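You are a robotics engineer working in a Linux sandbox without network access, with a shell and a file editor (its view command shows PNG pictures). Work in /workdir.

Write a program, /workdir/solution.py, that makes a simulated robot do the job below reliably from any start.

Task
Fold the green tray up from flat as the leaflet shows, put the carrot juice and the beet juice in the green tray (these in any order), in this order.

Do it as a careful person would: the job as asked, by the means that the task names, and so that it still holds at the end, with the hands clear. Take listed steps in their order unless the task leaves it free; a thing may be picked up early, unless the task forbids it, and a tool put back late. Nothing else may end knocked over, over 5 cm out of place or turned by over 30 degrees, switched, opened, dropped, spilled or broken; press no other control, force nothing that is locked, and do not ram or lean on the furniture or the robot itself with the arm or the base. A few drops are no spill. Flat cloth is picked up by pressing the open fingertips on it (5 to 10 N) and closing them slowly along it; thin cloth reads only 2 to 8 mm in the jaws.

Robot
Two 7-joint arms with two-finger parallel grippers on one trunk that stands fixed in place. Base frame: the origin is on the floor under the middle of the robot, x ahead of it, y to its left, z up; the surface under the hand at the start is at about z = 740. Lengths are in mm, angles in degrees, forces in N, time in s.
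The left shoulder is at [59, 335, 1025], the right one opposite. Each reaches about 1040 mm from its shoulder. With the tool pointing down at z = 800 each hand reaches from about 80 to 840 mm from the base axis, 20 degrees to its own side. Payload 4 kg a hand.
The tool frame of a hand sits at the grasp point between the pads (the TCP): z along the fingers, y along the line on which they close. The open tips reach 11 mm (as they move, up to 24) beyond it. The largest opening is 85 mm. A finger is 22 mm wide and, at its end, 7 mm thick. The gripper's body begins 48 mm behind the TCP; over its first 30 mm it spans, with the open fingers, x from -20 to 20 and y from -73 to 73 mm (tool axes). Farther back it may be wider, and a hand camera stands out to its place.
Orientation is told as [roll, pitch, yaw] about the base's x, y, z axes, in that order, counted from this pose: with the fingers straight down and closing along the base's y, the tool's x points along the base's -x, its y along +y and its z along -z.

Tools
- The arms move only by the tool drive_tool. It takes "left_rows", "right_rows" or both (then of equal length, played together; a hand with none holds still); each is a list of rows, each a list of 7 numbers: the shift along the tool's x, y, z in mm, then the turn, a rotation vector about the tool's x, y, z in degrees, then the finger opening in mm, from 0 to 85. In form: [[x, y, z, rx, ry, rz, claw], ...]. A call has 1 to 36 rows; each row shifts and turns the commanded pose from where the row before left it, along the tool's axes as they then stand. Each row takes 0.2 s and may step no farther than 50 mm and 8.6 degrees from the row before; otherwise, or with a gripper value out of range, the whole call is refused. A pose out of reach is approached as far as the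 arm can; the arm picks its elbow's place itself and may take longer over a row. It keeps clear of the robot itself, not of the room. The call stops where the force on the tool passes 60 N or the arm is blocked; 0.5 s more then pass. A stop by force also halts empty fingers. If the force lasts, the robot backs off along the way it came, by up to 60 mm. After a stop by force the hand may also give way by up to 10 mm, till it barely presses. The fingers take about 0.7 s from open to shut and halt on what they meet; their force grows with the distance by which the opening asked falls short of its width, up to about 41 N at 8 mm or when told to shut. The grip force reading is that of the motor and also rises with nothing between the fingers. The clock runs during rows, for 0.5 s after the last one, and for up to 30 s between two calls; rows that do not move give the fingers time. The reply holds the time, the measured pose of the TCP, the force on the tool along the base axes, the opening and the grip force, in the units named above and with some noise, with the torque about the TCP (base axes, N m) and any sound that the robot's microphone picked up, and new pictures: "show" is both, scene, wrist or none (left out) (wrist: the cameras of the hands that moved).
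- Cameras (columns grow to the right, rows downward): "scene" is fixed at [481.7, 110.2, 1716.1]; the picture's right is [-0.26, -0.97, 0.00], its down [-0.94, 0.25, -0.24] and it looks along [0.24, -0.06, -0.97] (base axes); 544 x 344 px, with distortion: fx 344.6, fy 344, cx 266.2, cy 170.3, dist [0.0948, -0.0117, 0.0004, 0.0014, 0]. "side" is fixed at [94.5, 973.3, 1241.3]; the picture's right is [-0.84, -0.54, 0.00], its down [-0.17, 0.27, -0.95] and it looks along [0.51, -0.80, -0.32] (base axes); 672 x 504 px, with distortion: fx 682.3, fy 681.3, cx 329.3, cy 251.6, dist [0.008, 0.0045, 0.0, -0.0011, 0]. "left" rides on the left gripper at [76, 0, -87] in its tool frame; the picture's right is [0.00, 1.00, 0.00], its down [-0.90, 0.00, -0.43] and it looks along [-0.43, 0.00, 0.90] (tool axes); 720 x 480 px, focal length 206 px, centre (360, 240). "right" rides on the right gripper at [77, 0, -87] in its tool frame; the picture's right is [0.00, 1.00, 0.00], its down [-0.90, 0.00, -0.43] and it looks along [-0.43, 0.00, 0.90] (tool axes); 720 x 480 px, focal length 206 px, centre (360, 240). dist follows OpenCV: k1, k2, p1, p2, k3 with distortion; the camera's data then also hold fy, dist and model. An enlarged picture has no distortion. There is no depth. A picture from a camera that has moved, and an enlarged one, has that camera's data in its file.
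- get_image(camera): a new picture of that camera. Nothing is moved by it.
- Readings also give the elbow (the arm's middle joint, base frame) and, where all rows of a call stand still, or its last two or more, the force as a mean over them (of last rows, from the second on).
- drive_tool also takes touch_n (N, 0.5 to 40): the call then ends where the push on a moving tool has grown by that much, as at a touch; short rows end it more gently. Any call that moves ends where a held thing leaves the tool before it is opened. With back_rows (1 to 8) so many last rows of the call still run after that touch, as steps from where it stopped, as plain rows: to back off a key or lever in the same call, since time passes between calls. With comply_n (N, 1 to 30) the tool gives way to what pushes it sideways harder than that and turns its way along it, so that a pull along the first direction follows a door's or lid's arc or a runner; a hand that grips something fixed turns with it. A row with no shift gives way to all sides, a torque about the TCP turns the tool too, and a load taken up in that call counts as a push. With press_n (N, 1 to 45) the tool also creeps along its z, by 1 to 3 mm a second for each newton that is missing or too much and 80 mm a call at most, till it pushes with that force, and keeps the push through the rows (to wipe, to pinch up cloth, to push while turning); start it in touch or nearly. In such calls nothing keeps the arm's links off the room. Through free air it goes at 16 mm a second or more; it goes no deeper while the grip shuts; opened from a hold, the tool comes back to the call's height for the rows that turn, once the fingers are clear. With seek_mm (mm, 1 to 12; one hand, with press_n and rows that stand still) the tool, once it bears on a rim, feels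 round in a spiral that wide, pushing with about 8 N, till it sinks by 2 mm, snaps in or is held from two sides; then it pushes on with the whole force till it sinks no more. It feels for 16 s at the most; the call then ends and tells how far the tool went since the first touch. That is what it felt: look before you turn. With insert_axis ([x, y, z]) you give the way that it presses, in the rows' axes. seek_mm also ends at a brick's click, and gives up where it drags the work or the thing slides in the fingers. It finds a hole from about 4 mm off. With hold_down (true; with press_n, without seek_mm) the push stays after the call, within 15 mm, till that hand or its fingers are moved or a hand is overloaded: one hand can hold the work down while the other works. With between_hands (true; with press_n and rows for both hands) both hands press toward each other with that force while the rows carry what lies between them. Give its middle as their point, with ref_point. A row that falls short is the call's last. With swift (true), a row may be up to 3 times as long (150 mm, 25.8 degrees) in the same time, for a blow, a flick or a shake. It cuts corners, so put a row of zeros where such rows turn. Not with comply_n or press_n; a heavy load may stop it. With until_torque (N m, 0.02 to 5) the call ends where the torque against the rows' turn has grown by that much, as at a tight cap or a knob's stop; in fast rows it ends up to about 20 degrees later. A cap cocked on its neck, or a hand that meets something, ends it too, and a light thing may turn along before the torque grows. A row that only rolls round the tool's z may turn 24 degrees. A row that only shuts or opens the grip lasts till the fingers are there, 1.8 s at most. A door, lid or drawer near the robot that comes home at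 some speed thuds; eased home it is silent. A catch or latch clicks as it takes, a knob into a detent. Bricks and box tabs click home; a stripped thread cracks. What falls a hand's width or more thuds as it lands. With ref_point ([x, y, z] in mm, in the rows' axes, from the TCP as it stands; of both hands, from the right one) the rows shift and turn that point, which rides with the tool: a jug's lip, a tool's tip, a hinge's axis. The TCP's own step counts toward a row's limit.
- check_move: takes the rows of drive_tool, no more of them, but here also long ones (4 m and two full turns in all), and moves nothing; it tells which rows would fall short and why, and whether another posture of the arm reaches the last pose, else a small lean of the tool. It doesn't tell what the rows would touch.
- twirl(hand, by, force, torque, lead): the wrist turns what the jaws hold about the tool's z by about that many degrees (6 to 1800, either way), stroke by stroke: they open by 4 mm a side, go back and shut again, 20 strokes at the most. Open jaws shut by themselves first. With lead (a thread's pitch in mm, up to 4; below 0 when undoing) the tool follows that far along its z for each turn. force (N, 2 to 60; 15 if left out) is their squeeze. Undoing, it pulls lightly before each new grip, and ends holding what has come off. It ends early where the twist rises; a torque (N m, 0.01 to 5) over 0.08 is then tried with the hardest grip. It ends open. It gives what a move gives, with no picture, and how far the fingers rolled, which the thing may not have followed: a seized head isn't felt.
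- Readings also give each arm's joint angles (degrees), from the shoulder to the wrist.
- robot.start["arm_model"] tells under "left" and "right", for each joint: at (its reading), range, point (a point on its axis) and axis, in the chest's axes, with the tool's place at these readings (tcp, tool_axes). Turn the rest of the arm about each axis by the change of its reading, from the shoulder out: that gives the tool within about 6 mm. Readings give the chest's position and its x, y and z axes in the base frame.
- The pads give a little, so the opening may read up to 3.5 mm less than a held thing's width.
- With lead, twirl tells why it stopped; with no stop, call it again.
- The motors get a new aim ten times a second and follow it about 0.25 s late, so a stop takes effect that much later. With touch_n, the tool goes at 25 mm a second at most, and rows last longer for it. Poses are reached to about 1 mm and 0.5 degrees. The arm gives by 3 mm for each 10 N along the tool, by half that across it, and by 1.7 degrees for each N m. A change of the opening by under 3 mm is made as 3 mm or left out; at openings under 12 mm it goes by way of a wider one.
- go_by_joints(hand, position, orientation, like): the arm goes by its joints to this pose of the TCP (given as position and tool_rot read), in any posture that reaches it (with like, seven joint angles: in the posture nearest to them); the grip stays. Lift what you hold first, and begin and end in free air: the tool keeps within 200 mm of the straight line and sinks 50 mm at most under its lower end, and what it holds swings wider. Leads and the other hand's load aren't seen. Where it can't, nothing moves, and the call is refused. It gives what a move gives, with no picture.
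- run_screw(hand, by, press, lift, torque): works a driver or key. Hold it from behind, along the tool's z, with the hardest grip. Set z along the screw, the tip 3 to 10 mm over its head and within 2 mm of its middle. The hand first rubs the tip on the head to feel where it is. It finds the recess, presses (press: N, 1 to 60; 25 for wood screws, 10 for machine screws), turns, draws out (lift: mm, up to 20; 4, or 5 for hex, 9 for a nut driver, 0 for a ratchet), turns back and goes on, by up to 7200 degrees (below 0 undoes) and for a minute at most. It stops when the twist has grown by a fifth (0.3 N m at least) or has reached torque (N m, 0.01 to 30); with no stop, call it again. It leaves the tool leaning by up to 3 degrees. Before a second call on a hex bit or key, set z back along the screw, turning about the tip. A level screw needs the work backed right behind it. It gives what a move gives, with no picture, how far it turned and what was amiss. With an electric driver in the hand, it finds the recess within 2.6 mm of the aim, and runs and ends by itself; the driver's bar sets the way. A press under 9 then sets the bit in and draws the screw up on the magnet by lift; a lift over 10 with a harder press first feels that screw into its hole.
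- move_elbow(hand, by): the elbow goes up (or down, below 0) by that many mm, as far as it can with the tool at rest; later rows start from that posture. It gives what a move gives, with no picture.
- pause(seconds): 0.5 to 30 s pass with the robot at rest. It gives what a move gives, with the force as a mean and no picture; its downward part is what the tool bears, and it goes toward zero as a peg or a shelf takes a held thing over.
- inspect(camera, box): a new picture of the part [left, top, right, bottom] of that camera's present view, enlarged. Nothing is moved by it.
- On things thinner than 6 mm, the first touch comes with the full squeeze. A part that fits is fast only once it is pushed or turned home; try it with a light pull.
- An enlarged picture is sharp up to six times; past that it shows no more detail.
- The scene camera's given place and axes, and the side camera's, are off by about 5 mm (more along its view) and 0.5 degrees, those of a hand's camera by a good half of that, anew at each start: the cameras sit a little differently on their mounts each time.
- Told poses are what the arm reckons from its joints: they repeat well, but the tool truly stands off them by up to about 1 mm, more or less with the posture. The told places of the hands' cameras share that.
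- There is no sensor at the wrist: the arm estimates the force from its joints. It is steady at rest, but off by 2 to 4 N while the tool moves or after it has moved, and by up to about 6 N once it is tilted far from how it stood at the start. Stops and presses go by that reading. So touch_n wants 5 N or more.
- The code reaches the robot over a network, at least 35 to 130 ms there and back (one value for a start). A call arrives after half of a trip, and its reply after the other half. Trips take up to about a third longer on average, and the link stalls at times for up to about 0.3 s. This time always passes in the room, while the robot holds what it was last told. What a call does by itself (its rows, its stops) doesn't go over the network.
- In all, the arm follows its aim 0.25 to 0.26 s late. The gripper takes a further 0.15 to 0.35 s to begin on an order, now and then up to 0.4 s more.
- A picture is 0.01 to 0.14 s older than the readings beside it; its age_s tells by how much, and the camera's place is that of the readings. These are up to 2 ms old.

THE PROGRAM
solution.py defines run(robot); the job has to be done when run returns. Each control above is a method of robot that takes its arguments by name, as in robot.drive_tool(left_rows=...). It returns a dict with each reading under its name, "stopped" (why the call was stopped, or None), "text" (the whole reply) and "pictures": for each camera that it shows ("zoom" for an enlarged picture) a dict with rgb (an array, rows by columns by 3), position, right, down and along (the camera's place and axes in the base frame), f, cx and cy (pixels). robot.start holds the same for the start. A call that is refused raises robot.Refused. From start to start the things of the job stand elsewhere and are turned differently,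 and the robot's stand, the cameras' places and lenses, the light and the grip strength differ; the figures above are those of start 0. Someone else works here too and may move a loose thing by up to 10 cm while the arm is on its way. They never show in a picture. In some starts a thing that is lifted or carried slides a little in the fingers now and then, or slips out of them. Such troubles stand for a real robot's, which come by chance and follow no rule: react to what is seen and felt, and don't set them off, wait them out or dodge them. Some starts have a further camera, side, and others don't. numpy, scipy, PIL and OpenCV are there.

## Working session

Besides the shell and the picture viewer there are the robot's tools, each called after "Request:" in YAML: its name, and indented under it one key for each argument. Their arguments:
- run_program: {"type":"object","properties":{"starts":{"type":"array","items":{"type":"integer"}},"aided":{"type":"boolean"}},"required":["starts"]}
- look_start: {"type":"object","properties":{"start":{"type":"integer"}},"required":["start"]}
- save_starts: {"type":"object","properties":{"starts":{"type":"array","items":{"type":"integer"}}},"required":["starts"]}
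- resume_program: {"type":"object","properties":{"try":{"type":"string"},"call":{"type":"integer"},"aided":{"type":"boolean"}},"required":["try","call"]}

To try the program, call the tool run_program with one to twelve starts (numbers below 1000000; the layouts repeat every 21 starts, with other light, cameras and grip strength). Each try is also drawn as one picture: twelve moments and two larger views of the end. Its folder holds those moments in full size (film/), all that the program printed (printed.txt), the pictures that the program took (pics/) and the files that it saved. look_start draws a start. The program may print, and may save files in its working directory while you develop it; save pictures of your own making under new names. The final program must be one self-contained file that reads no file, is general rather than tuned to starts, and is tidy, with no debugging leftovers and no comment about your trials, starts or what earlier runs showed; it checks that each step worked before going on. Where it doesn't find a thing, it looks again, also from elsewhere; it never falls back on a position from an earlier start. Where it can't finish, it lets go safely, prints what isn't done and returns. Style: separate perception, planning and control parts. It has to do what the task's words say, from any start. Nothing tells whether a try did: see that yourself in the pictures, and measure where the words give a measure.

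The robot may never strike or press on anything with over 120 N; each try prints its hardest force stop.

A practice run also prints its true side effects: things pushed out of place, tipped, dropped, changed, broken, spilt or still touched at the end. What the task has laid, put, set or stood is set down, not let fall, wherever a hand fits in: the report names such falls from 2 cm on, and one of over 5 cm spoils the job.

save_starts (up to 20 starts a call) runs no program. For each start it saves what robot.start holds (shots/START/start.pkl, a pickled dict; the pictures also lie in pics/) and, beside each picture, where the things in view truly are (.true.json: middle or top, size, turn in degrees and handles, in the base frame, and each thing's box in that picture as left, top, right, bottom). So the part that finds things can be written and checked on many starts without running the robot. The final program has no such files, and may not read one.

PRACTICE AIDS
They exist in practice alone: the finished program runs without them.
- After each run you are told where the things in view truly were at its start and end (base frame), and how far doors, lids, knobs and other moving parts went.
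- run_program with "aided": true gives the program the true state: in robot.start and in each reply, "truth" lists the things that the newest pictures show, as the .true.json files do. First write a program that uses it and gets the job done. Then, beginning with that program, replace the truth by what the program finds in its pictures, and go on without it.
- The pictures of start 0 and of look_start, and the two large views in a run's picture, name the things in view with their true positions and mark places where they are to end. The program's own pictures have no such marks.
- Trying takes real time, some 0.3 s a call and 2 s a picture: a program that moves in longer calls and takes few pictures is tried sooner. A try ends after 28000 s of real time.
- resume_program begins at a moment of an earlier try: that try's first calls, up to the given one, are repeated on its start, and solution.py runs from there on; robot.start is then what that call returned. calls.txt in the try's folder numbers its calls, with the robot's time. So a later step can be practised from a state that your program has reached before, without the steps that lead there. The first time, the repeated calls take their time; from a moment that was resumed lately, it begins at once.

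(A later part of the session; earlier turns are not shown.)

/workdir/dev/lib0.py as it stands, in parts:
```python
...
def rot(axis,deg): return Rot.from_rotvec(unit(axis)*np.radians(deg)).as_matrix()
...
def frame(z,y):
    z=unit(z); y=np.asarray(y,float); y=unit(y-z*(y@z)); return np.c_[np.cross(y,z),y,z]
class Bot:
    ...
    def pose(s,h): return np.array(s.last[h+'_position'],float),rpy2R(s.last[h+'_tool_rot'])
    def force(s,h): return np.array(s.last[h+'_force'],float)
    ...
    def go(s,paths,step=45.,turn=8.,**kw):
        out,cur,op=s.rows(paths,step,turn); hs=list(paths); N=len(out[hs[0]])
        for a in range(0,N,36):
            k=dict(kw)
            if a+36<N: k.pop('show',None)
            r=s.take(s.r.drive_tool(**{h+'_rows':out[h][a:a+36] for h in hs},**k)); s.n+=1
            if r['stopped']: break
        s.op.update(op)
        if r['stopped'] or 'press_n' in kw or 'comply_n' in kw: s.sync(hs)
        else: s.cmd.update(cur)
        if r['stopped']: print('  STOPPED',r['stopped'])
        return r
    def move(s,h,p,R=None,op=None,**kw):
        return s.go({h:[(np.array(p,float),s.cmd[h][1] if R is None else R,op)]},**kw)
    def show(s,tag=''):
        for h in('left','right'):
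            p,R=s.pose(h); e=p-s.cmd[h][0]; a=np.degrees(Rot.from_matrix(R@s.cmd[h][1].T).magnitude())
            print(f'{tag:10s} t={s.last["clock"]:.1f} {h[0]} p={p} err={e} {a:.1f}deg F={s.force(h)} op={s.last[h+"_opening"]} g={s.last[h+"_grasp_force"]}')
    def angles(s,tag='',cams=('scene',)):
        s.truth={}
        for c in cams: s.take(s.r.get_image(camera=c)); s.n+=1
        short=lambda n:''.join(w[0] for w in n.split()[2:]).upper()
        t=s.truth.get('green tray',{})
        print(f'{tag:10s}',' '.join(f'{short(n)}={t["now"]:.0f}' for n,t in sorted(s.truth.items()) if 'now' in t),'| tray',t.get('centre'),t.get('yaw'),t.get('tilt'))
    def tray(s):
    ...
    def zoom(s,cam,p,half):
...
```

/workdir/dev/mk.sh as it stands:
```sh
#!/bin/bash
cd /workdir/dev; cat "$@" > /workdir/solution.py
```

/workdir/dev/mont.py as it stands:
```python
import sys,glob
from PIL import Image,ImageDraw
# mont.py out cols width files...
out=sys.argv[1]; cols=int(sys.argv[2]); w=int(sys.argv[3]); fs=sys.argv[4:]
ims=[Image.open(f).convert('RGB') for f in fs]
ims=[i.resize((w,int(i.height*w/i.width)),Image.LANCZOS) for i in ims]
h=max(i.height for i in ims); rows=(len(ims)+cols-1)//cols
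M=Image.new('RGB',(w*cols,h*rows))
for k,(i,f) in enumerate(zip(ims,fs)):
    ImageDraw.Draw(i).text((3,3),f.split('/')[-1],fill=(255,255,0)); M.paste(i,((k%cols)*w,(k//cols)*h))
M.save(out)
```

View /workdir/m.png

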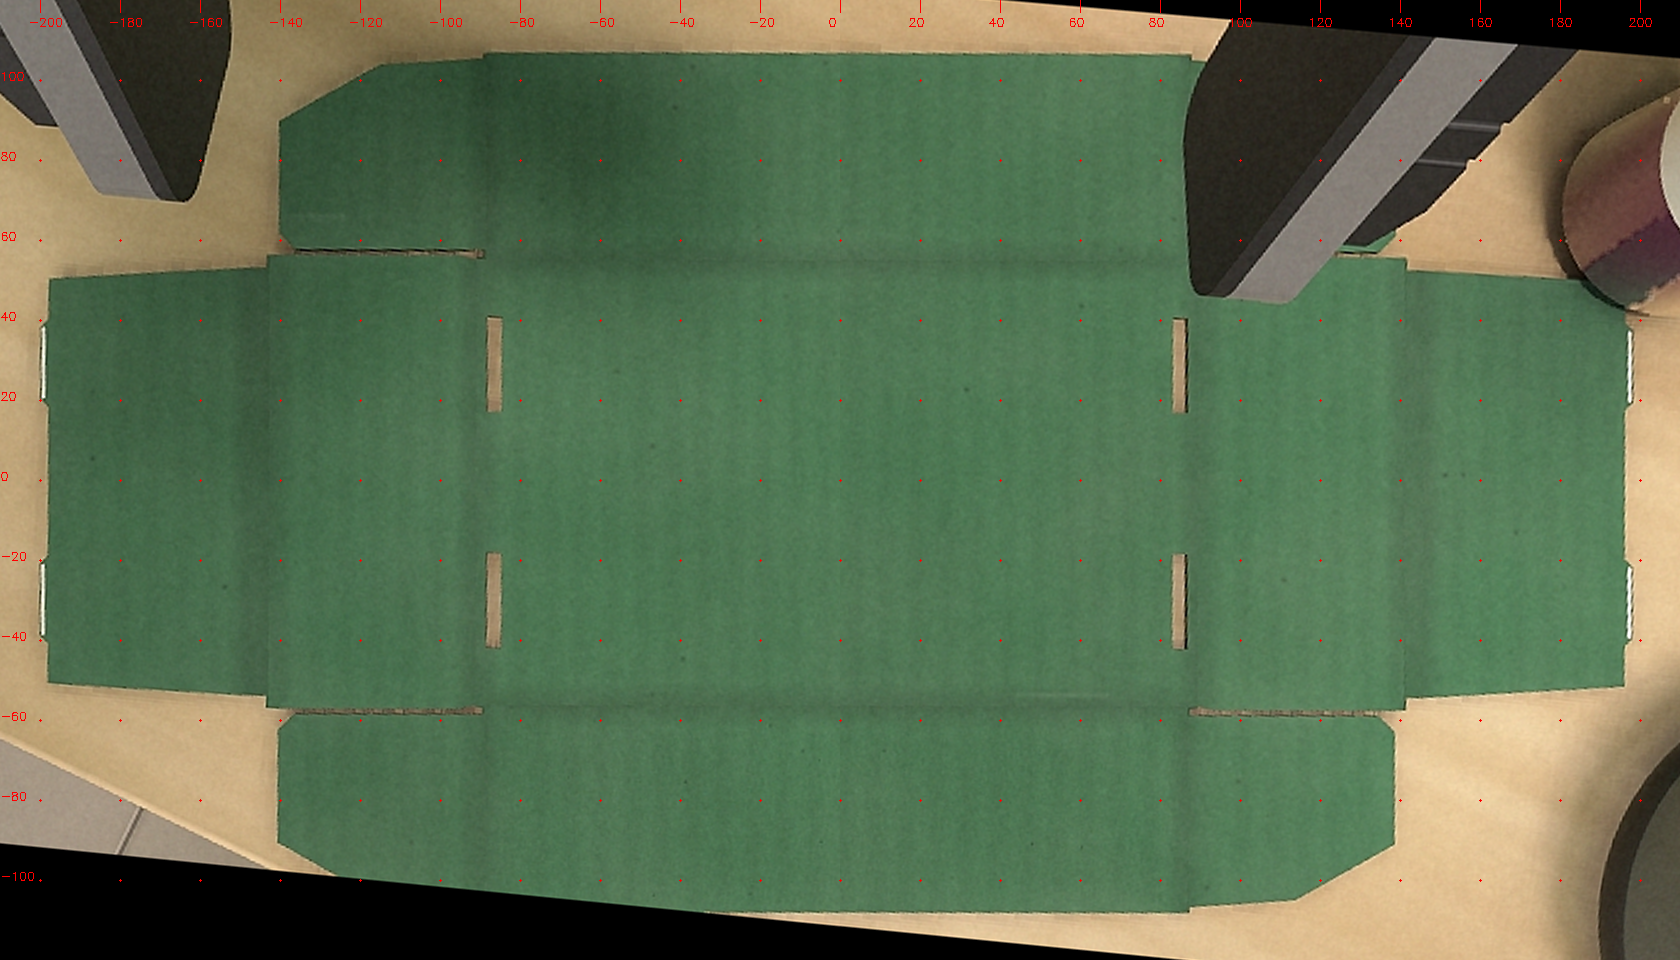

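```bash
cd /workdir/dev; python3 - <<'E'
s=open('lib0.py').read()
s=s.replace("""            if r['stopped']: break
""","""            short=[l for l in r['text'].split('\\n') if 'out of reach' in l or 'short' in l]
            if short: print('  SHORT',short)
            if r['stopped'] or short: break
""").replace("if r['stopped'] or 'press_n' in kw","if r['stopped'] or short or 'press_n' in kw")
s=s.replace("""    def show(s,tag=''):
        for h in('left','right'):""","""    def show(s,tag='',hs=('left','right')):
        for h in hs:""")
open('lib0.py','w').write(s)
E
cat > e2.py <<'E'
def run(robot):
    b=Bot(robot); c,u,v=b.tray(); print(c,u,v)
    P=lambda a,bb,z: c+a*u+bb*v+z*Z
    tip=lambda p,R,d=24.: p-R[:,2]*d
    RL=frame(rot(v,0)@(-Z*np.cos(.6)+u*np.sin(.6)),-u)
    RR=frame(-Z,v)
    b.go({'left':[(tip(P(-55,10,60),RL),RL,0)],'right':[(tip(P(40,-120,120),RR),RR,0)]}); b.show('above')
    b.move('left',tip(P(-55,10,10),RL))
    b.move('left',tip(P(-55,10,-5),RL),touch_n=8,step=1.5); b.show('hold')
    b.move('right',tip(P(40,-120,6),RR))
    b.move('right',tip(P(40,-120,-5),RR),touch_n=5,step=1.); b.show('table')
    z=b.pose('right')[0][2]-24-740
    for k in range(4):
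        b.move('right',b.cmd['right'][0]+[0,0,.5]); b.show('up',['right'])
    for y in (-117,-116,-115,-114,-113,-112):
        b.move('right',tip(P(40,y,0.2),RR)); b.show(f'in {y}')
    b.angles('before')
    b.zoom('side',P(40,-100,20),80)
    for a in (5,10,20,30,45):
        r=np.radians(a)
        b.move('right',tip(P(40,-55.7-7-49*np.cos(r),0.2+51*np.sin(r)),RR),step=3); b.show(f'arc {a}',['right']); b.angles(f'arc {a}')
    b.zoom('side',P(40,-100,20),80)
E
./mk.sh lib0.py e2.py
```

```text
(no output)
```

Request:
run_program:
  starts: [8]
  aided: true

```text
start 8: the program ran to its end; ended at 27 s after 28 calls; force stops 0; side effects: gift is still touched; picture: runs/005_start8/film.png
truly, at the start (base frame, mm): green tray middle [658.0, 7.0, 741.0], turned -85.0 degrees; carrot juice middle [866.0, 142.0, 806.0], turned 97.0 degrees; green tray inside top [662.0, 7.0, 742.0], turned -85.0 degrees; beet juice middle [817.0, -51.0, 806.0], turned 156.0 degrees; juicing bowl middle [640.0, -279.0, 776.0], turned 0.0 degrees; green tray right front ear middle [588.0, -113.0, 741.0], turned to -0.0 degrees (shut 90.0, open 0.0); green tray right inner wall middle [673.0, -166.0, 741.0], turned to -0.0 degrees (shut 90.0, open 0.0); green tray right wall top middle [671.0, -138.0, 741.0], turned to -0.0 degrees (shut 90.0, open 0.0); wiper cage middle [575.0, -413.0, 765.0], turned -90.0 degrees; green tray right outer wall middle [668.0, -110.0, 741.0], turned to 0.0 degrees (shut 90.0, open 0.0); green tray left inner wall middle [643.0, 179.0, 741.0], turned to -0.0 degrees (shut 90.0, open 0.0); green tray left front ear middle [568.0, 112.0, 741.0], turned to -0.0 degrees (shut 90.0, open 0.0); green tray front wall middle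 [576.0, 0.0, 741.0], turned to -0.0 degrees (shut 90.0, open 0.0); green tray left wall top middle [646.0, 151.0, 741.0], turned to -0.0 degrees (shut 90.0, open 0.0); green tray left outer wall middle [648.0, 123.0, 741.0], turned to 0.0 degrees (shut 90.0, open 0.0); cone strainer middle [706.0, -412.0, 768.0], turned -90.0 degrees
truly, at the end (base frame, mm): green tray middle [660.0, 7.0, 741.0], turned -85.0 degrees; carrot juice middle [866.0, 142.0, 806.0], turned 97.0 degrees; green tray inside top [664.0, 8.0, 742.0], turned -85.0 degrees; beet juice middle [817.0, -51.0, 806.0], turned 156.0 degrees; green tray left outer wall middle [650.0, 124.0, 741.0], turned to 0.0 degrees (shut 90.0, open 0.0); green tray front wall middle [578.0, 0.0, 741.0], turned to 0.0 degrees (shut 90.0, open 0.0); green tray left wall top middle [647.0, 152.0, 741.0], turned to -0.0 degrees (shut 90.0, open 0.0); green tray left back ear middle [730.0, 127.0, 741.0], turned to 0.0 degrees (shut 90.0, open 0.0); green tray right front ear middle [590.0, -112.0, 741.0], turned to 0.0 degrees (shut 90.0, open 0.0); green tray left front ear middle [570.0, 113.0, 741.0], turned to 0.0 degrees (shut 90.0, open 0.0); green tray back wall middle [742.0, 15.0, 741.0], turned to 0.0 degrees (shut 90.0, open 0.0); green tray left inner wall middle [645.0, 180.0, 741.0], turned to -0.0 degrees (shut 90.0, open 0.0); green tray right outer wall middle [671.0, -109.0, 741.0], turned to 0.0 degrees (shut 90.0, open 0.0); green tray right wall top middle [673.0, -137.0, 741.0], turned to -0.0 degrees (shut 90.0, open 0.0); green tray right inner wall middle [676.0, -165.0, 741.0], turned to -0.0 degrees (shut 90.0, open 0.0); green tray right back ear middle [750.0, -98.0, 741.0], turned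 to 0.0 degrees (shut 90.0, open 0.0)
truly, parts that move: green tray right front ear turns from 90 (shut) to 0 (open) degrees: -0 at the start, -0 to -0 on the way, 0 at the end; green tray right inner wall turns from 90 (shut) to 0 (open) degrees: -0 at the start, -0 to -0 on the way, -0 at the end; green tray right wall top turns from 90 (shut) to 0 (open) degrees: -0 at the start, -0 to -0 on the way, -0 at the end; green tray right outer wall turns from 90 (shut) to 0 (open) degrees: 0 at the start, 0 to 0 on the way, 0 at the end; green tray left inner wall turns from 90 (shut) to 0 (open) degrees: -0 at the start, -0 to -0 on the way, -0 at the end; green tray left front ear turns from 90 (shut) to 0 (open) degrees: -0 at the start, -0 to -0 on the way, 0 at the end; green tray front wall turns from 90 (shut) to 0 (open) degrees: -0 at the start, -0 to -0 on the way, 0 at the end; green tray left wall top turns from 90 (shut) to 0 (open) degrees: -0 at the start, -0 to -0 on the way, -0 at the end
766.1] err=[ 0.1 -0.1  0.3] 0.0deg F=[-0.8  1.8  0.8] op=0.0 g=28.4
in -117    t=15.3 l p=[661.9  76.  763.1] err=[-0.1  0.   0.2] 0.1deg F=[1.3 0.6 0.9] op=0.0 g=30.1
in -117    t=15.3 r p=[545.9 -43.  764.7] err=[ 1.  -0.   0.5] 0.0deg F=[-1.6  2.7  0.6] op=0.0 g=28.1
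in -116    t=16.1 l p=[661.9  76.  763.1] err=[-0.1  0.   0.2] 0.1deg F=[1.4 0.5 0.8] op=0.0 g=30.2
in -116    t=16.1 r p=[546.7 -42.9 764.5] err=[ 0.8 -0.   0.3] 0.0deg F=[-1.4  3.2  0.6] op=0.0 g=29.0
in -115    t=17.0 l p=[661.9  76.1 763.1] err=[-0.1  0.1  0.2] 0.1deg F=[1.4 0.5 0.8] op=0.0 g=29.6
in -115    t=17.0 r p=[547.3 -42.9 764.3] err=[ 0.4 -0.1  0.1] 0.0deg F=[-1.4  2.7  0.4] op=0.0 g=28.6
in -114    t=17.8 l p=[662.   76.1 763.1] err=[0.  0.1 0.2] 0.1deg F=[1.6 0.6 0.9] op=0.0 g=30.1
in -114    t=17.8 r p=[548.1 -42.7 764.5] err=[0.2 0.  0.3] 0.0deg F=[-1.5  2.8  0.8] op=0.0 g=28.4
in -113    t=18.6 l p=[662.   76.  763.1] err=[0.  0.  0.2] 0.1deg F=[1.6 0.5 0.8] op=0.0 g=29.8
in -113    t=18.6 r p=[548.8 -42.6 764.9] err=[-0.1  0.   0.7] 0.0deg F=[-1.8  2.2  1.2] op=0.0 g=28.2
in -112    t=19.5 l p=[661.9  76.  763.1] err=[-0.1  0.   0.2] 0.1deg F=[1.5 0.5 0.8] op=0.0 g=29.7
in -112    t=19.5 r p=[549.9 -42.3 764.9] err=[0.  0.3 0.7] 0.0deg F=[-2.6  2.5  2.3] op=0.0 g=28.3
before     BW=0 FW=-0 LBE=0 LFE=0 LIW=-0 LOW=0 LWT=-0 RBE=0 RFE=0 RIW=-0 ROW=0 RWT=-0 | tray [660.0, 7.0, 741.0] -85.0 0
arc 5      t=20.8 r p=[550.7 -42.6 768.3] err=[ 0.3 -0.1 -0.3] 0.0deg F=[-0.7  2.6 -0.7] op=0.0 g=28.1
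arc 5      BW=0 FW=-0 LBE=0 LFE=0 LIW=-0 LOW=0 LWT=-0 RBE=0 RFE=0 RIW=-0 ROW=0 RWT=-0 | tray [660.0, 7.0, 741.0] -85.0 0
arc 10     t=21.9 r p=[551.8 -42.2 773.2] err=[0.9 0.3 0.1] 0.0deg F=[-0.4  2.  -1.2] op=0.0 g=28.3
arc 10     BW=0 FW=-0 LBE=0 LFE=0 LIW=-0 LOW=0 LWT=-0 RBE=0 RFE=0 RIW=-0 ROW=0 RWT=-0 | tray [660.0, 7.0, 741.0] -85.0 0
arc 20     t=23.3 r p=[554.  -42.2 782.1] err=[0.9 0.1 0.5] 0.0deg F=[-0.6  1.6 -1.5] op=0.0 g=28.0
arc 20     BW=0 FW=0 LBE=0 LFE=0 LIW=-0 LOW=0 LWT=-0 RBE=0 RFE=0 RIW=-0 ROW=0 RWT=-0 | tray [660.0, 7.0, 741.0] -85.0 0
arc 30     t=24.7 r p=[557.4 -41.7 790.3] err=[0.7 0.3 0.6] 0.0deg F=[-0.9  1.3  0. ] op=0.0 g=28.2
arc 30     BW=0 FW=0 LBE=0 LFE=0 LIW=-0 LOW=0 LWT=-0 RBE=0 RFE=0 RIW=-0 ROW=0 RWT=-0 | tray [660.0, 7.0, 741.0] -85.0 0
arc 45     t=26.5 r p=[564.9 -40.8 800.6] err=[0.4 0.5 0.3] 0.0deg F=[-0.6  2.1  0.4] op=0.0 g=28.6
arc 45     BW=0 FW=0 LBE=0 LFE=0 LIW=-0 LOW=0 LWT=-0 RBE=0 RFE=0 RIW=-0 ROW=0 RWT=-0 | tray [660.0, 7.0, 741.0] -85.0 0
```

```bash
cd /workdir; head -16 runs/005_start8/printed.txt | cut -c1-200; python3 dev/mont.py m.png 3 520 runs/005_start8/pics/0*zoom.png runs/005_start8/film/11*
```

```text
[658.   7. 740.] [ 0.1 -1.   0. ] [ 1.   0.1 -0. ]
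above      t=3.6 l p=[661.7  76.1 820.1] err=[-0.3 -0.1  0.3] 0.4deg F=[ 0.3  0.3 -0.2] op=0.0 g=29.8
above      t=3.6 r p=[542.  -42.6 883.8] err=[ 0.1  0.6 -0.2] 0.2deg F=[-0.1  0.   0.2] op=0.0 g=29.0
  STOPPED stopped in row 10 (left hand): the force on the tool changed by as much as was asked; the commanded pose now lies on the row's line, as far along as the tool got
hold       t=7.5 l p=[662.   76.  762.9] err=[0. 0. 0.] 0.0deg F=[1.3 0.6 2.4] op=0.0 g=29.9
hold       t=7.5 r p=[541.9 -42.6 883.8] err=[-0.   0.6 -0.2] 0.2deg F=[-0.2  0.1  0.1] op=0.0 g=28.2
  STOPPED stopped in row 9 (right hand): the force on the tool changed by as much as was asked; the commanded pose now lies on the row's line, as far along as the tool got
table      t=11.2 l p=[661.9  76.1 763.1] err=[-0.1  0.1  0.2] 0.1deg F=[1.6 0.3 1.2] op=0.0 g=29.3
table      t=11.2 r p=[541.5 -42.8 763.8] err=[0. 0. 0.] 0.0deg F=[0.4 1.5 2.3] op=0.0 g=28.7
up         t=12.0 r p=[541.6 -42.7 763.8] err=[ 0.1  0.1 -0.5] 0.0deg F=[0.5 1.7 1.8] op=0.0 g=28.5
up         t=12.8 r p=[541.6 -42.7 765.1] err=[0.1 0.1 0.3] 0.0deg F=[0.3 2.3 0.8] op=0.0 g=28.3
up         t=13.6 r p=[541.6 -42.7 764.9] err=[ 0.1  0.1 -0.4] 0.0deg F=[0.3 2.3 0.9] op=0.0 g=28.4
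up         t=14.5 r p=[541.6 -42.9 766.1] err=[ 0.1 -0.1  0.3] 0.0deg F=[-0.8  1.8  0.8] op=0.0 g=28.4
in -117    t=15.3 l p=[661.9  76.  763.1] err=[-0.1  0.   0.2] 0.1deg F=[1.3 0.6 0.9] op=0.0 g=30.1
in -117    t=15.3 r p=[545.9 -43.  764.7] err=[ 1.  -0.   0.5] 0.0deg F=[-1.6  2.7  0.6] op=0.0 g=28.1
in -116    t=16.1 l p=[661.9  76.  763.1] err=[-0.1  0.   0.2] 0.1deg F=[1.4 0.5 0.8] op=0.0 g=30.2
```

View /workdir/m.png

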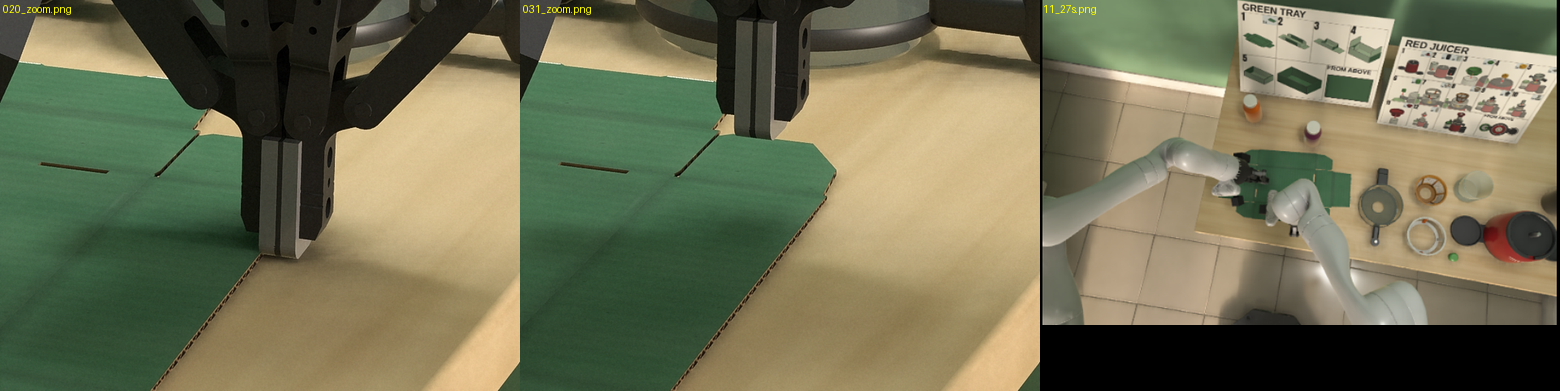

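```bash
cd /workdir/dev; cat > e3.py <<'E'
def run(robot):
    b=Bot(robot); c,u,v=b.tray(); print(c,u,v)
    P=lambda a,bb,z: c+a*u+bb*v+z*Z
    tip=lambda p,R,d=24.: p-R[:,2]*d
    RL=frame(rot(v,0)@(-Z*np.cos(.6)+u*np.sin(.6)),-u)
    RR=frame(-Z,v)
    b.go({'left':[(tip(P(-55,10,60),RL),RL,0)],'right':[(tip(P(40,-120,120),RR),RR,0)]})
    b.move('left',tip(P(-55,10,10),RL))
    for z in (4,2,0,-2):
        b.move('left',tip(P(-55,10,z),RL),step=3); b.show('hold',['left'])
    for name,tilt,push in (('back0',0,2),('back0',0,4),('back-15',-15,3),('back+10',10,3)):
        # tilt>0: the hand leans over the tray
        RR=frame(-Z*np.cos(np.radians(tilt))-v*np.sin(np.radians(tilt)),v)
        t=np.radians(tilt)
        ref=lambda p: p-RR@np.array([0,7,24.])
        lift=max(0,-14*np.sin(t))
        b.move('right',ref(P(40,-114,12)),RR)
        b.move('right',ref(P(40,-114,lift-0.3)),step=4); b.show(name,['right'])
        for y in (-107,-107+push):
            b.move('right',ref(P(40,y,lift-0.1)),step=2); b.show(f'in {y}')
        for a in (5,12,25):
            r=np.radians(a)
            b.move('right',ref(P(40,-55.7-(51.3-push)*np.cos(r),lift+51*np.sin(r))),step=2); b.show(f'arc {a}',['right']); b.angles(f'arc {a}')
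        b.zoom('side',P(40,-100,20),80)
        if b.truth['green tray front wall']['now']>10: break
        c,u,v=b.tray()
    else: return
    for top in (45,60,90):
        path=[]
        r=np.radians(top)
        q=P(40,-55.7-30*np.cos(r)-8*np.sin(r),30*np.sin(r)+8)
        b.move('right',ref(q),step=5); b.angles(f'at {top}');b.show('',['right'])
    b.move('right',ref(P(40,-120,35)),step=5); b.angles('released')
    robot.pause(seconds=5); b.angles('5s')
    robot.pause(seconds=20); b.angles('25s')
E
./mk.sh lib0.py e3.py
```

```text
(no output)
```

Request:
run_program:
  starts: [8]
  aided: true

```text
start 8: the program ran to its end; ended at 49 s after 50 calls; force stops 0; side effects: gift is still touched; picture: runs/006_start8/film.png
truly, at the start (base frame, mm): green tray middle [658.0, 7.0, 741.0], turned -85.0 degrees; carrot juice middle [866.0, 142.0, 806.0], turned 97.0 degrees; green tray inside top [662.0, 7.0, 742.0], turned -85.0 degrees; beet juice middle [817.0, -51.0, 806.0], turned 156.0 degrees; juicing bowl middle [640.0, -279.0, 776.0], turned 0.0 degrees; green tray right front ear middle [588.0, -113.0, 741.0], turned to -0.0 degrees (shut 90.0, open 0.0); green tray right inner wall middle [673.0, -166.0, 741.0], turned to -0.0 degrees (shut 90.0, open 0.0); green tray right wall top middle [671.0, -138.0, 741.0], turned to -0.0 degrees (shut 90.0, open 0.0); wiper cage middle [575.0, -413.0, 765.0], turned -90.0 degrees; green tray right outer wall middle [668.0, -110.0, 741.0], turned to 0.0 degrees (shut 90.0, open 0.0); green tray left inner wall middle [643.0, 179.0, 741.0], turned to -0.0 degrees (shut 90.0, open 0.0); green tray left front ear middle [568.0, 112.0, 741.0], turned to -0.0 degrees (shut 90.0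, open 0.0); green tray front wall middle [576.0, 0.0, 741.0], turned to -0.0 degrees (shut 90.0, open 0.0); green tray left wall top middle [646.0, 151.0, 741.0], turned to -0.0 degrees (shut 90.0, open 0.0); green tray left outer wall middle [648.0, 123.0, 741.0], turned to 0.0 degrees (shut 90.0, open 0.0); cone strainer middle [706.0, -412.0, 768.0], turned -90.0 degrees
truly, at the end (base frame, mm): green tray middle [659.0, 7.0, 741.0], turned -85.0 degrees; carrot juice middle [866.0, 142.0, 806.0], turned 97.0 degrees; green tray inside top [663.0, 7.0, 742.0], turned -85.0 degrees; beet juice middle [817.0, -51.0, 806.0], turned 156.0 degrees; green tray left outer wall middle [649.0, 123.0, 741.0], turned to 0.0 degrees (shut 90.0, open 0.0); green tray front wall middle [577.0, -1.0, 741.0], turned to -0.0 degrees (shut 90.0, open 0.0); green tray left wall top middle [646.0, 151.0, 741.0], turned to -0.0 degrees (shut 90.0, open 0.0); green tray left back ear middle [729.0, 126.0, 741.0], turned to 0.0 degrees (shut 90.0, open 0.0); green tray right front ear middle [588.0, -113.0, 741.0], turned to 0.0 degrees (shut 90.0, open 0.0); green tray back wall middle [740.0, 14.0, 741.0], turned to 0.0 degrees (shut 90.0, open 0.0); green tray left front ear middle [569.0, 112.0, 741.0], turned to 0.0 degrees (shut 90.0, open 0.0); green tray left inner wall middle [644.0, 179.0, 741.0], turned to 0.0 degrees (shut 90.0, open 0.0); green tray right outer wall middle [669.0, -110.0, 741.0], turned to -0.0 degrees (shut 90.0, open 0.0); green tray right wall top middle [671.0, -138.0, 741.0], turned to -0.0 degrees (shut 90.0, open 0.0); green tray right inner wall middle [673.0, -166.0, 741.0], turned to 0.0 degrees (shut 90.0, open 0.0); green tray right back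 ear middle [748.0, -99.0, 741.0], turned to 0.0 degrees (shut 90.0, open 0.0)
truly, parts that move: green tray right front ear turns from 90 (shut) to 0 (open) degrees: -0 at the start, -0 to -0 on the way, 0 at the end; green tray right inner wall turns from 90 (shut) to 0 (open) degrees: -0 at the start, -0 to -0 on the way, 0 at the end; green tray right wall top turns from 90 (shut) to 0 (open) degrees: -0 at the start, -0 to -0 on the way, -0 at the end; green tray right outer wall turns from 90 (shut) to 0 (open) degrees: 0 at the start, 0 to 0 on the way, -0 at the end; green tray left inner wall turns from 90 (shut) to 0 (open) degrees: -0 at the start, -0 to -0 on the way, 0 at the end; green tray left front ear turns from 90 (shut) to 0 (open) degrees: -0 at the start, -0 to -0 on the way, 0 at the end; green tray front wall turns from 90 (shut) to 0 (open) degrees: -0 at the start, -0 to -0 on the way, -0 at the end; green tray left wall top turns from 90 (shut) to 0 (open) degrees: -0 at the start, -0 to -0 on the way, -0 at the end
 g=28.6
arc 25     BW=0 FW=-0 LBE=0 LFE=0 LIW=-0 LOW=0 LWT=-0 RBE=0 RFE=0 RIW=-0 ROW=0 RWT=-0 | tray [658.0, 7.0, 741.0] -85.0 0
back-15    t=31.3 r p=[534.2 -43.2 764.2] err=[-0.6  0.3 -0.5] 0.1deg F=[-0.8  1.7  3.6] op=0.0 g=28.1
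in -107    t=32.7 l p=[662.4  76.  762.4] err=[ 0.4 -0.2  4.6] 0.3deg F=[-0.5  1.7  8.9] op=0.0 g=29.9
in -107    t=32.7 r p=[540.9 -43.  763.9] err=[-0.9 -0.1 -1. ] 0.2deg F=[-2.7  1.3  3.2] op=0.0 g=28.5
in -104    t=33.7 l p=[662.4  76.  762.4] err=[ 0.4 -0.2  4.6] 0.3deg F=[-0.4  1.7  8.7] op=0.0 g=30.0
in -104    t=33.7 r p=[543.6 -42.4 763.9] err=[-1.2  0.3 -1. ] 0.2deg F=[-2.3  0.4  3.6] op=0.0 g=28.7
arc 5      t=35.0 r p=[544.1 -42.7 767.6] err=[-0.9 -0.1 -1.8] 0.1deg F=[-0.9  0.   0.5] op=0.0 g=28.6
arc 5      BW=0 FW=-0 LBE=0 LFE=0 LIW=-0 LOW=0 LWT=-0 RBE=0 RFE=0 RIW=-0 ROW=0 RWT=-0 | tray [658.0, 7.0, 741.0] -85.0 0
arc 12     t=36.5 r p=[545.9 -41.8 773.9] err=[ 0.1  0.8 -1.7] 0.1deg F=[-0.6  1.   0. ] op=0.0 g=28.1
arc 12     BW=0 FW=-0 LBE=0 LFE=0 LIW=-0 LOW=0 LWT=-0 RBE=0 RFE=0 RIW=-0 ROW=0 RWT=-0 | tray [658.0, 7.0, 741.0] -85.0 0
arc 25     t=38.5 r p=[549.3 -41.6 784.8] err=[ 0.   0.7 -1.7] 0.1deg F=[ 0.3  1.  -1.2] op=0.0 g=28.2
arc 25     BW=0 FW=-0 LBE=0 LFE=0 LIW=-0 LOW=0 LWT=-0 RBE=0 RFE=0 RIW=-0 ROW=0 RWT=-0 | tray [658.0, 7.0, 741.0] -85.0 0
back+10    t=41.8 r p=[544.1 -42.3 764.5] err=[-0.9  0.3 -0.1] 0.2deg F=[-1.3  0.4  5. ] op=0.0 g=28.3
in -107    t=43.2 l p=[662.5  75.9 762.4] err=[ 0.5 -0.3  4.6] 0.3deg F=[-0.4  1.8  8.9] op=0.0 g=29.9
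in -107    t=43.2 r p=[551.6 -42.  764.5] err=[-0.4  0.1 -0.3] 0.3deg F=[-2.5  1.6  3.7] op=0.0 g=28.9
in -104    t=44.2 l p=[662.5  75.9 762.5] err=[ 0.5 -0.3  4.7] 0.3deg F=[-0.1  1.6  8.6] op=0.0 g=30.1
in -104    t=44.2 r p=[553.9 -41.1 765.8] err=[-1.1  0.7  1. ] 0.3deg F=[-4.3  1.   5.9] op=0.0 g=28.3
arc 5      t=45.5 r p=[554.6 -41.2 767.7] err=[-0.6  0.6 -1.6] 0.3deg F=[-1.6  2.4 -0.1] op=0.0 g=28.7
arc 5      BW=0 FW=-0 LBE=0 LFE=0 LIW=0 LOW=0 LWT=-0 RBE=0 RFE=0 RIW=-0 ROW=0 RWT=-0 | tray [659.0, 7.0, 741.0] -85.0 0
arc 12     t=47.1 r p=[555.3 -41.2 774.2] err=[-0.8  0.5 -1.3] 0.3deg F=[-0.2  1.7 -2.2] op=0.0 g=28.8
arc 12     BW=0 FW=-0 LBE=0 LFE=0 LIW=0 LOW=0 LWT=-0 RBE=0 RFE=0 RIW=0 ROW=-0 RWT=-0 | tray [659.0, 7.0, 741.0] -85.0 0
arc 25     t=49.0 r p=[558.9 -40.7 784.5] err=[-0.6  0.7 -1.9] 0.3deg F=[-1.4  1.6  0.2] op=0.0 g=28.3
arc 25     BW=0 FW=-0 LBE=0 LFE=0 LIW=0 LOW=0 LWT=-0 RBE=0 RFE=0 RIW=0 ROW=-0 RWT=-0 | tray [659.0, 7.0, 741.0] -85.0 0
```

```bash
cd /workdir; head -30 runs/006_start8/printed.txt | cut -c1-110 | grep -v "^arc 12\|^arc 25"; python3 dev/mont.py m.png 2 620 runs/006_start8/pics/0*zoom.png
```

```text
[658.   7. 740.] [ 0.1 -1.   0. ] [ 1.   0.1 -0. ]
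hold       t=5.8 l p=[662.   76.  764.2] err=[-0.  -0.2  0.4] 0.4deg F=[2.1 0.6 0.6] op=0.0 g=30.0
hold       t=7.4 l p=[661.7  76.2 762.9] err=[-0.3  0.   1.1] 0.3deg F=[1. 1. 4.] op=0.0 g=30.2
hold       t=8.2 l p=[661.7  76.2 762.6] err=[-0.3  0.   2.8] 0.3deg F=[-0.3  1.6  6.8] op=0.0 g=29.9
hold       t=9.0 l p=[661.7  76.2 762.4] err=[-0.3  0.   4.6] 0.3deg F=[-0.9  2.   8.6] op=0.0 g=30.0
back0      t=11.7 r p=[540.2 -42.6 764. ] err=[-0.7  0.7  0.3] 0.1deg F=[-0.6  2.6  2.1] op=0.0 g=28.5
in -107    t=13.2 l p=[662.2  76.1 762.4] err=[ 0.2 -0.1  4.6] 0.3deg F=[-0.9  2.   8.9] op=0.0 g=30.2
in -107    t=13.2 r p=[547.  -42.8 763.7] err=[-0.9 -0.1 -0.2] 0.1deg F=[-2.7  2.   3.2] op=0.0 g=28.5
in -105    t=14.0 l p=[662.2  76.1 762.4] err=[ 0.2 -0.1  4.6] 0.3deg F=[-0.8  2.   8.8] op=0.0 g=29.7
in -105    t=14.0 r p=[548.3 -42.6 764.7] err=[-1.6 -0.   0.8] 0.3deg F=[-3.7  0.9  3.7] op=0.0 g=28.1
arc 5      t=15.2 r p=[549.6 -42.9 767.6] err=[-0.5 -0.4 -0.8] 0.2deg F=[-1.3  2.  -0.2] op=0.0 g=27.9
arc 5      BW=0 FW=-0 LBE=0 LFE=0 LIW=-0 LOW=0 LWT=-0 RBE=0 RFE=0 RIW=-0 ROW=0 RWT=-0 | tray [658.0, 7.0, 741.
back0      t=21.3 r p=[540.3 -43.3 763.9] err=[-0.6  0.   0.2] 0.2deg F=[-0.8  1.1  4.2] op=0.0 g=28.6
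in -107    t=22.7 l p=[662.3  76.  762.4] err=[ 0.3 -0.2  4.6] 0.3deg F=[-0.6  1.9  8.8] op=0.0 g=29.0
in -107    t=22.7 r p=[547.4 -42.4 764. ] err=[-0.5  0.3  0.1] 0.1deg F=[-2.3  1.2  3. ] op=0.0 g=28.5
in -103    t=23.7 l p=[662.4  76.  762.4] err=[ 0.4 -0.2  4.6] 0.3deg F=[-0.5  1.8  8.7] op=0.0 g=29.7
in -103    t=23.7 r p=[550.  -42.  765.4] err=[-1.9  0.4  1.5] 0.2deg F=[-3.3  0.4  5.5] op=0.0 g=28.7
arc 5      t=25.0 r p=[551.4 -42.1 766.7] err=[-0.7  0.3 -1.7] 0.2deg F=[-0.5  1.6  0.1] op=0.0 g=28.1
arc 5      BW=0 FW=-0 LBE=0 LFE=0 LIW=-0 LOW=0 LWT=-0 RBE=0 RFE=0 RIW=-0 ROW=0 RWT=-0 | tray [658.0, 7.0, 741.
back-15    t=31.3 r p=[534.2 -43.2 764.2] err=[-0.6  0.3 -0.5] 0.1deg F=[-0.8  1.7  3.6] op=0.0 g=28.1
in -107    t=32.7 l p=[662.4  76.  762.4] err=[ 0.4 -0.2  4.6] 0.3deg F=[-0.5  1.7  8.9] op=0.0 g=29.9
in -107    t=32.7 r p=[540.9 -43.  763.9] err=[-0.9 -0.1 -1. ] 0.2deg F=[-2.7  1.3  3.2] op=0.0 g=28.5
```

View /workdir/m.png

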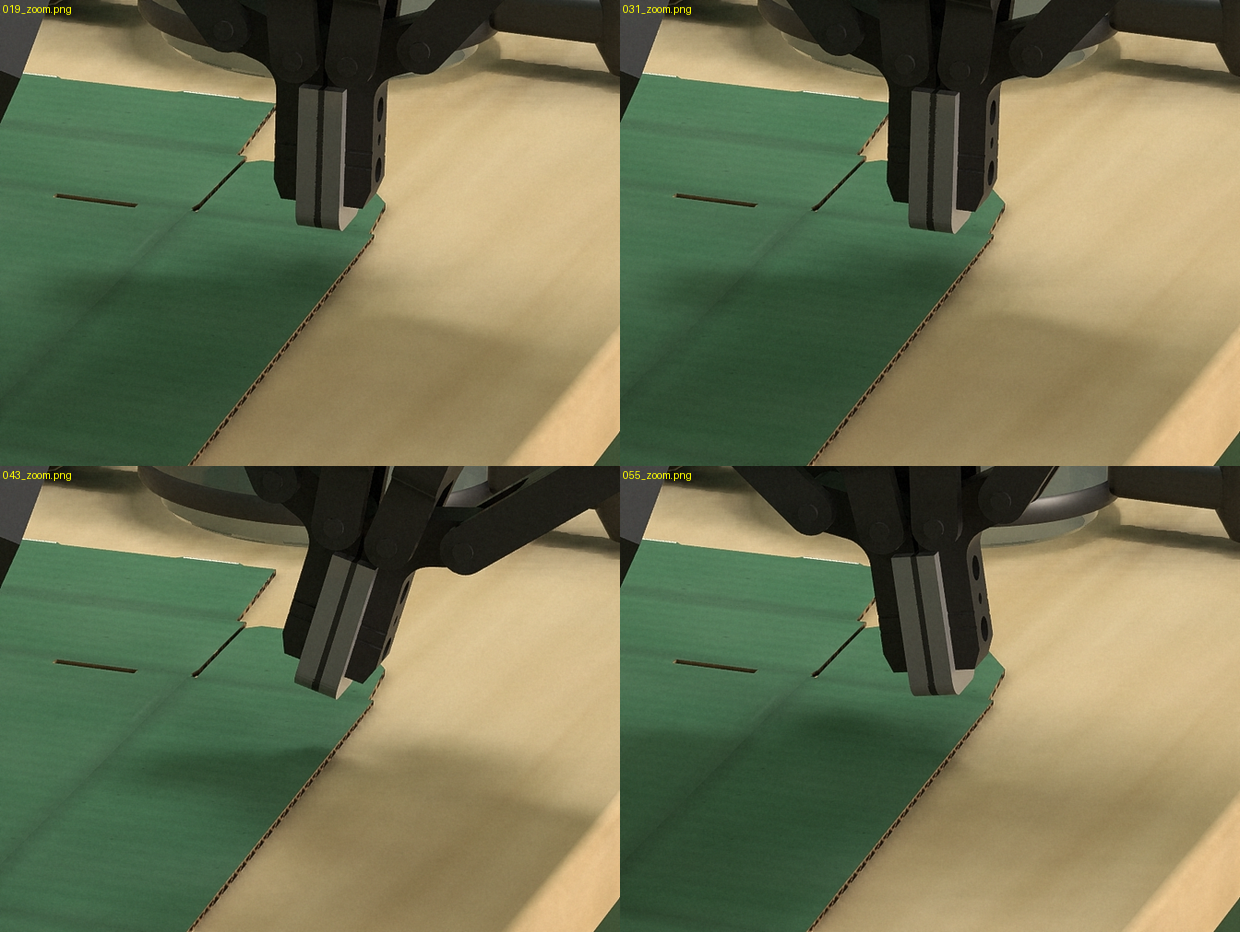

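```bash
cd /workdir/dev; cat > e4.py <<'E'
def run(robot):
    b=Bot(robot); c,u,v=b.tray()
    P=lambda a,bb,z: c+a*u+bb*v+z*Z
    tip=lambda p,R,d=24.: p-R[:,2]*d
    RL=frame(rot(v,0)@(-Z*np.cos(.6)+u*np.sin(.6)),-u)
    RR=frame(-Z,v)
    b.go({'left':[(tip(P(-65,10,60),RL),RL,0)],'right':[(tip(P(40,-120,120),RR),RR,0)]})
    b.move('left',tip(P(-65,10,10),RL))
    b.move('left',tip(P(-65,10,-6),RL),step=3); b.show('hold',['left'])
    for name,tilt,op,press in (('inner',-5,40,1.),('inner',-5,40,3.),('back',0,0,3.),('side',0,0,2.),('side',20,0,2.)):
        t=np.radians(tilt)
        RR=frame(-Z*np.cos(t)-v*np.sin(t),v if name!='side' else -u)
        d=24. if op==0 else 22.
        off={'inner':[0,-op/2,d],'back':[0,7,d],'side':[-9,0,d]}[name]
        ref=lambda p: p-RR@np.array(off)
        b.move('right',ref(P(40,-116,25)),RR,op=op)
        b.move('right',ref(P(40,-116,6)),RR,op=op)
        b.move('right',ref(P(40,-116,-6)),step=1.,touch_n=5)
        q=b.pose('right')[0]+RR@np.array(off); z0=q[2]-740
        log=f'{name} {tilt} {press} z0={z0:.1f}:'
        for y in (-110,-108,-106,-104,-102):
            b.move('right',ref(P(40,y,z0-press)),step=2)
            q=b.pose('right')[0]+RR@np.array(off)-c; F=b.force('right')
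            log+=f' [{y} v{q@v:.1f} z{q[2]-z0:.1f} F{F@v:.1f},{F[2]:.1f}]'
        print(log)
        b.zoom('side',P(40,-105,15),45)
        for a in (4,12):
            r=np.radians(a)
            b.move('right',ref(P(40,-102+a/4,z0+51*np.sin(r))),step=2); b.angles(f'arc {a}')
        b.zoom('side',P(40,-105,15),45)
        if b.truth['green tray front wall']['now']>5: break
        c,u,v=b.tray()
E
sed -i 's/if r\[.stopped.\]: print(.  STOPPED.,r\[.stopped.\])/if r["stopped"] and "touch_n" not in kw: print("  STOPPED",r["stopped"][:150])/' lib0.py
./mk.sh lib0.py e4.py
```

```text
(no output)
```

Request:
run_program:
  starts: [8]
  aided: true

```text
start 8: the program ran to its end; ended at 71 s after 73 calls; force stops 0; side effects: gift is still touched; picture: runs/007_start8/film.png
truly, at the start (base frame, mm): green tray middle [658.0, 7.0, 741.0], turned -85.0 degrees; carrot juice middle [866.0, 142.0, 806.0], turned 97.0 degrees; green tray inside top [662.0, 7.0, 742.0], turned -85.0 degrees; beet juice middle [817.0, -51.0, 806.0], turned 156.0 degrees; juicing bowl middle [640.0, -279.0, 776.0], turned 0.0 degrees; green tray right front ear middle [588.0, -113.0, 741.0], turned to -0.0 degrees (shut 90.0, open 0.0); green tray right inner wall middle [673.0, -166.0, 741.0], turned to -0.0 degrees (shut 90.0, open 0.0); green tray right wall top middle [671.0, -138.0, 741.0], turned to -0.0 degrees (shut 90.0, open 0.0); wiper cage middle [575.0, -413.0, 765.0], turned -90.0 degrees; green tray right outer wall middle [668.0, -110.0, 741.0], turned to 0.0 degrees (shut 90.0, open 0.0); green tray left inner wall middle [643.0, 179.0, 741.0], turned to -0.0 degrees (shut 90.0, open 0.0); green tray left front ear middle [568.0, 112.0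, 741.0], turned to -0.0 degrees (shut 90.0, open 0.0); green tray front wall middle [576.0, 0.0, 741.0], turned to -0.0 degrees (shut 90.0, open 0.0); green tray left wall top middle [646.0, 151.0, 741.0], turned to -0.0 degrees (shut 90.0, open 0.0); green tray left outer wall middle [648.0, 123.0, 741.0], turned to 0.0 degrees (shut 90.0, open 0.0); cone strainer middle [706.0, -412.0, 768.0], turned -90.0 degrees
truly, at the end (base frame, mm): green tray middle [686.0, 13.0, 741.0], turned -81.0 degrees; carrot juice middle [866.0, 142.0, 806.0], turned 97.0 degrees; green tray inside top [690.0, 14.0, 742.0], turned -81.0 degrees; beet juice middle [830.0, -49.0, 806.0], turned 158.0 degrees; green tray left outer wall middle [667.0, 128.0, 741.0], turned to 0.0 degrees (shut 90.0, open 0.0); green tray front wall middle [605.0, -1.0, 741.0], turned to 0.0 degrees (shut 90.0, open 0.0); green tray left wall top middle [662.0, 156.0, 741.0], turned to -0.0 degrees (shut 90.0, open 0.0); green tray left front ear middle [588.0, 111.0, 741.0], turned to 0.0 degrees (shut 90.0, open 0.0); green tray right front ear middle [625.0, -112.0, 741.0], turned to 0.0 degrees (shut 90.0, open 0.0); green tray left inner wall middle [657.0, 184.0, 741.0], turned to -0.0 degrees (shut 90.0, open 0.0); green tray left back ear middle [747.0, 137.0, 741.0], turned to 0.0 degrees (shut 90.0, open 0.0); green tray back wall middle [767.0, 26.0, 741.0], turned to -0.0 degrees (shut 90.0, open 0.0); green tray right outer wall middle [705.0, -102.0, 741.0], turned to 0.0 degrees (shut 90.0, open 0.0); green tray right wall top middle [710.0, -130.0, 741.0], turned to -0.0 degrees (shut 90.0, open 0.0); green tray right inner wall middle [714.0, -158.0, 741.0], turned to -0.0 degrees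 (shut 90.0, open 0.0); green tray right back ear middle [784.0, -85.0, 741.0], turned to 0.0 degrees (shut 90.0, open 0.0)
truly, parts that move: green tray right front ear turns from 90 (shut) to 0 (open) degrees: -0 at the start, -0 to -0 on the way, 0 at the end; green tray right inner wall turns from 90 (shut) to 0 (open) degrees: -0 at the start, -0 to -0 on the way, -0 at the end; green tray right wall top turns from 90 (shut) to 0 (open) degrees: -0 at the start, -0 to -0 on the way, -0 at the end; green tray right outer wall turns from 90 (shut) to 0 (open) degrees: 0 at the start, 0 to 0 on the way, 0 at the end; green tray left inner wall turns from 90 (shut) to 0 (open) degrees: -0 at the start, -0 to -0 on the way, -0 at the end; green tray left front ear turns from 90 (shut) to 0 (open) degrees: -0 at the start, -0 to -0 on the way, 0 at the end; green tray front wall turns from 90 (shut) to 0 (open) degrees: -0 at the start, -0 to 2.4 on the way, 0 at the end; green tray left wall top turns from 90 (shut) to 0 (open) degrees: -0 at the start, -0 to -0 on the way, -0 at the end
hold       t=6.0 l p=[661.3  86.  761.7] err=[ 0.1 -0.1  7.9] 0.5deg F=[-3.   1.8 12.1] op=0.0 g=29.7
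inner -5 1.0 z0=0.8: [-110 v-109.7 z-0.1 F-1.5,2.5] [-108 v-107.7 z-0.1 F-3.1,3.1] [-106 v-105.7 z1.2 F-3.0,4.6] [-104 v-104.3 z1.2 F-4.3,6.3] [-102 v-102.2 z1.3 F-4.4,6.3]
arc 4      BW=0 FW=-0 LBE=0 LFE=0 LIW=-0 LOW=0 LWT=-0 RBE=0 RFE=0 RIW=0 ROW=0 RWT=0 | tray [659.0, 7.0, 741.0] -85.0 0
arc 12     BW=0 FW=-0 LBE=0 LFE=0 LIW=-0 LOW=0 LWT=-0 RBE=0 RFE=0 RIW=0 ROW=0 RWT=0 | tray [659.0, 7.0, 741.0] -85.0 0
inner -5 3.0 z0=1.0: [-110 v-111.2 z-0.2 F-3.9,7.1] [-108 v-109.5 z-0.4 F-3.9,6.3] [-106 v-107.7 z-0.3 F-4.0,6.0] [-104 v-105.2 z-0.4 F-3.8,6.8] [-102 v-103.6 z-0.2 F-4.3,7.2]
arc 4      BW=0 FW=-0 LBE=0 LFE=0 LIW=-0 LOW=0 LWT=-0 RBE=0 RFE=0 RIW=0 ROW=0 RWT=0 | tray [665.0, 8.0, 741.0] -84.0 0
arc 12     BW=0 FW=-0 LBE=0 LFE=0 LIW=-0 LOW=0 LWT=-0 RBE=0 RFE=0 RIW=0 ROW=0 RWT=0 | tray [665.0, 8.0, 741.0] -84.0 0
back 0 3.0 z0=-0.2: [-110 v-110.8 z0.2 F-3.8,5.3] [-108 v-108.8 z0.0 F-4.0,6.0] [-106 v-106.4 z0.3 F-2.6,5.5] [-104 v-104.8 z0.2 F-3.0,5.6] [-102 v-102.9 z0.4 F-2.9,6.5]
arc 4      BW=0 FW=0 LBE=0 LFE=0 LIW=-0 LOW=0 LWT=-0 RBE=0 RFE=0 RIW=-0 ROW=0 RWT=-0 | tray [669.0, 9.0, 741.0] -83.0 0
arc 12     BW=0 FW=-0 LBE=0 LFE=0 LIW=-0 LOW=0 LWT=-0 RBE=0 RFE=0 RIW=-0 ROW=0 RWT=-0 | tray [669.0, 9.0, 741.0] -83.0 0
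side 0 2.0 z0=0.2: [-110 v-110.4 z0.2 F-3.8,4.5] [-108 v-109.2 z0.0 F-4.1,5.5] [-106 v-107.7 z0.1 F-4.6,5.7] [-104 v-105.0 z0.2 F-4.7,5.5] [-102 v-103.8 z0.0 F-6.0,5.7]
arc 4      BW=0 FW=2 LBE=0 LFE=0 LIW=-0 LOW=0 LWT=-0 RBE=0 RFE=0 RIW=-0 ROW=0 RWT=-0 | tray [676.0, 11.0, 741.0] -81.0 0
arc 12     BW=0 FW=1 LBE=0 LFE=0 LIW=-0 LOW=0 LWT=-0 RBE=0 RFE=0 RIW=-0 ROW=0 RWT=-0 | tray [677.0, 11.0, 741.0] -81.0 0
side 20 2.0 z0=0.8: [-110 v-111.6 z-0.1 F-3.9,5.1] [-108 v-109.8 z0.2 F-4.9,5.0] [-106 v-107.9 z0.0 F-4.8,4.6] [-104 v-105.4 z0.1 F-4.1,3.5] [-102 v-103.7 z-0.1 F-4.4,4.4]
arc 4      BW=-0 FW=-0 LBE=0 LFE=0 LIW=-0 LOW=0 LWT=-0 RBE=0 RFE=0 RIW=-0 ROW=0 RWT=-0 | tray [686.0, 13.0, 741.0] -81.0 0
arc 12     BW=-0 FW=0 LBE=0 LFE=0 LIW=-0 LOW=0 LWT=-0 RBE=0 RFE=0 RIW=-0 ROW=0 RWT=-0 | tray [686.0, 13.0, 741.0] -81.0 0
```

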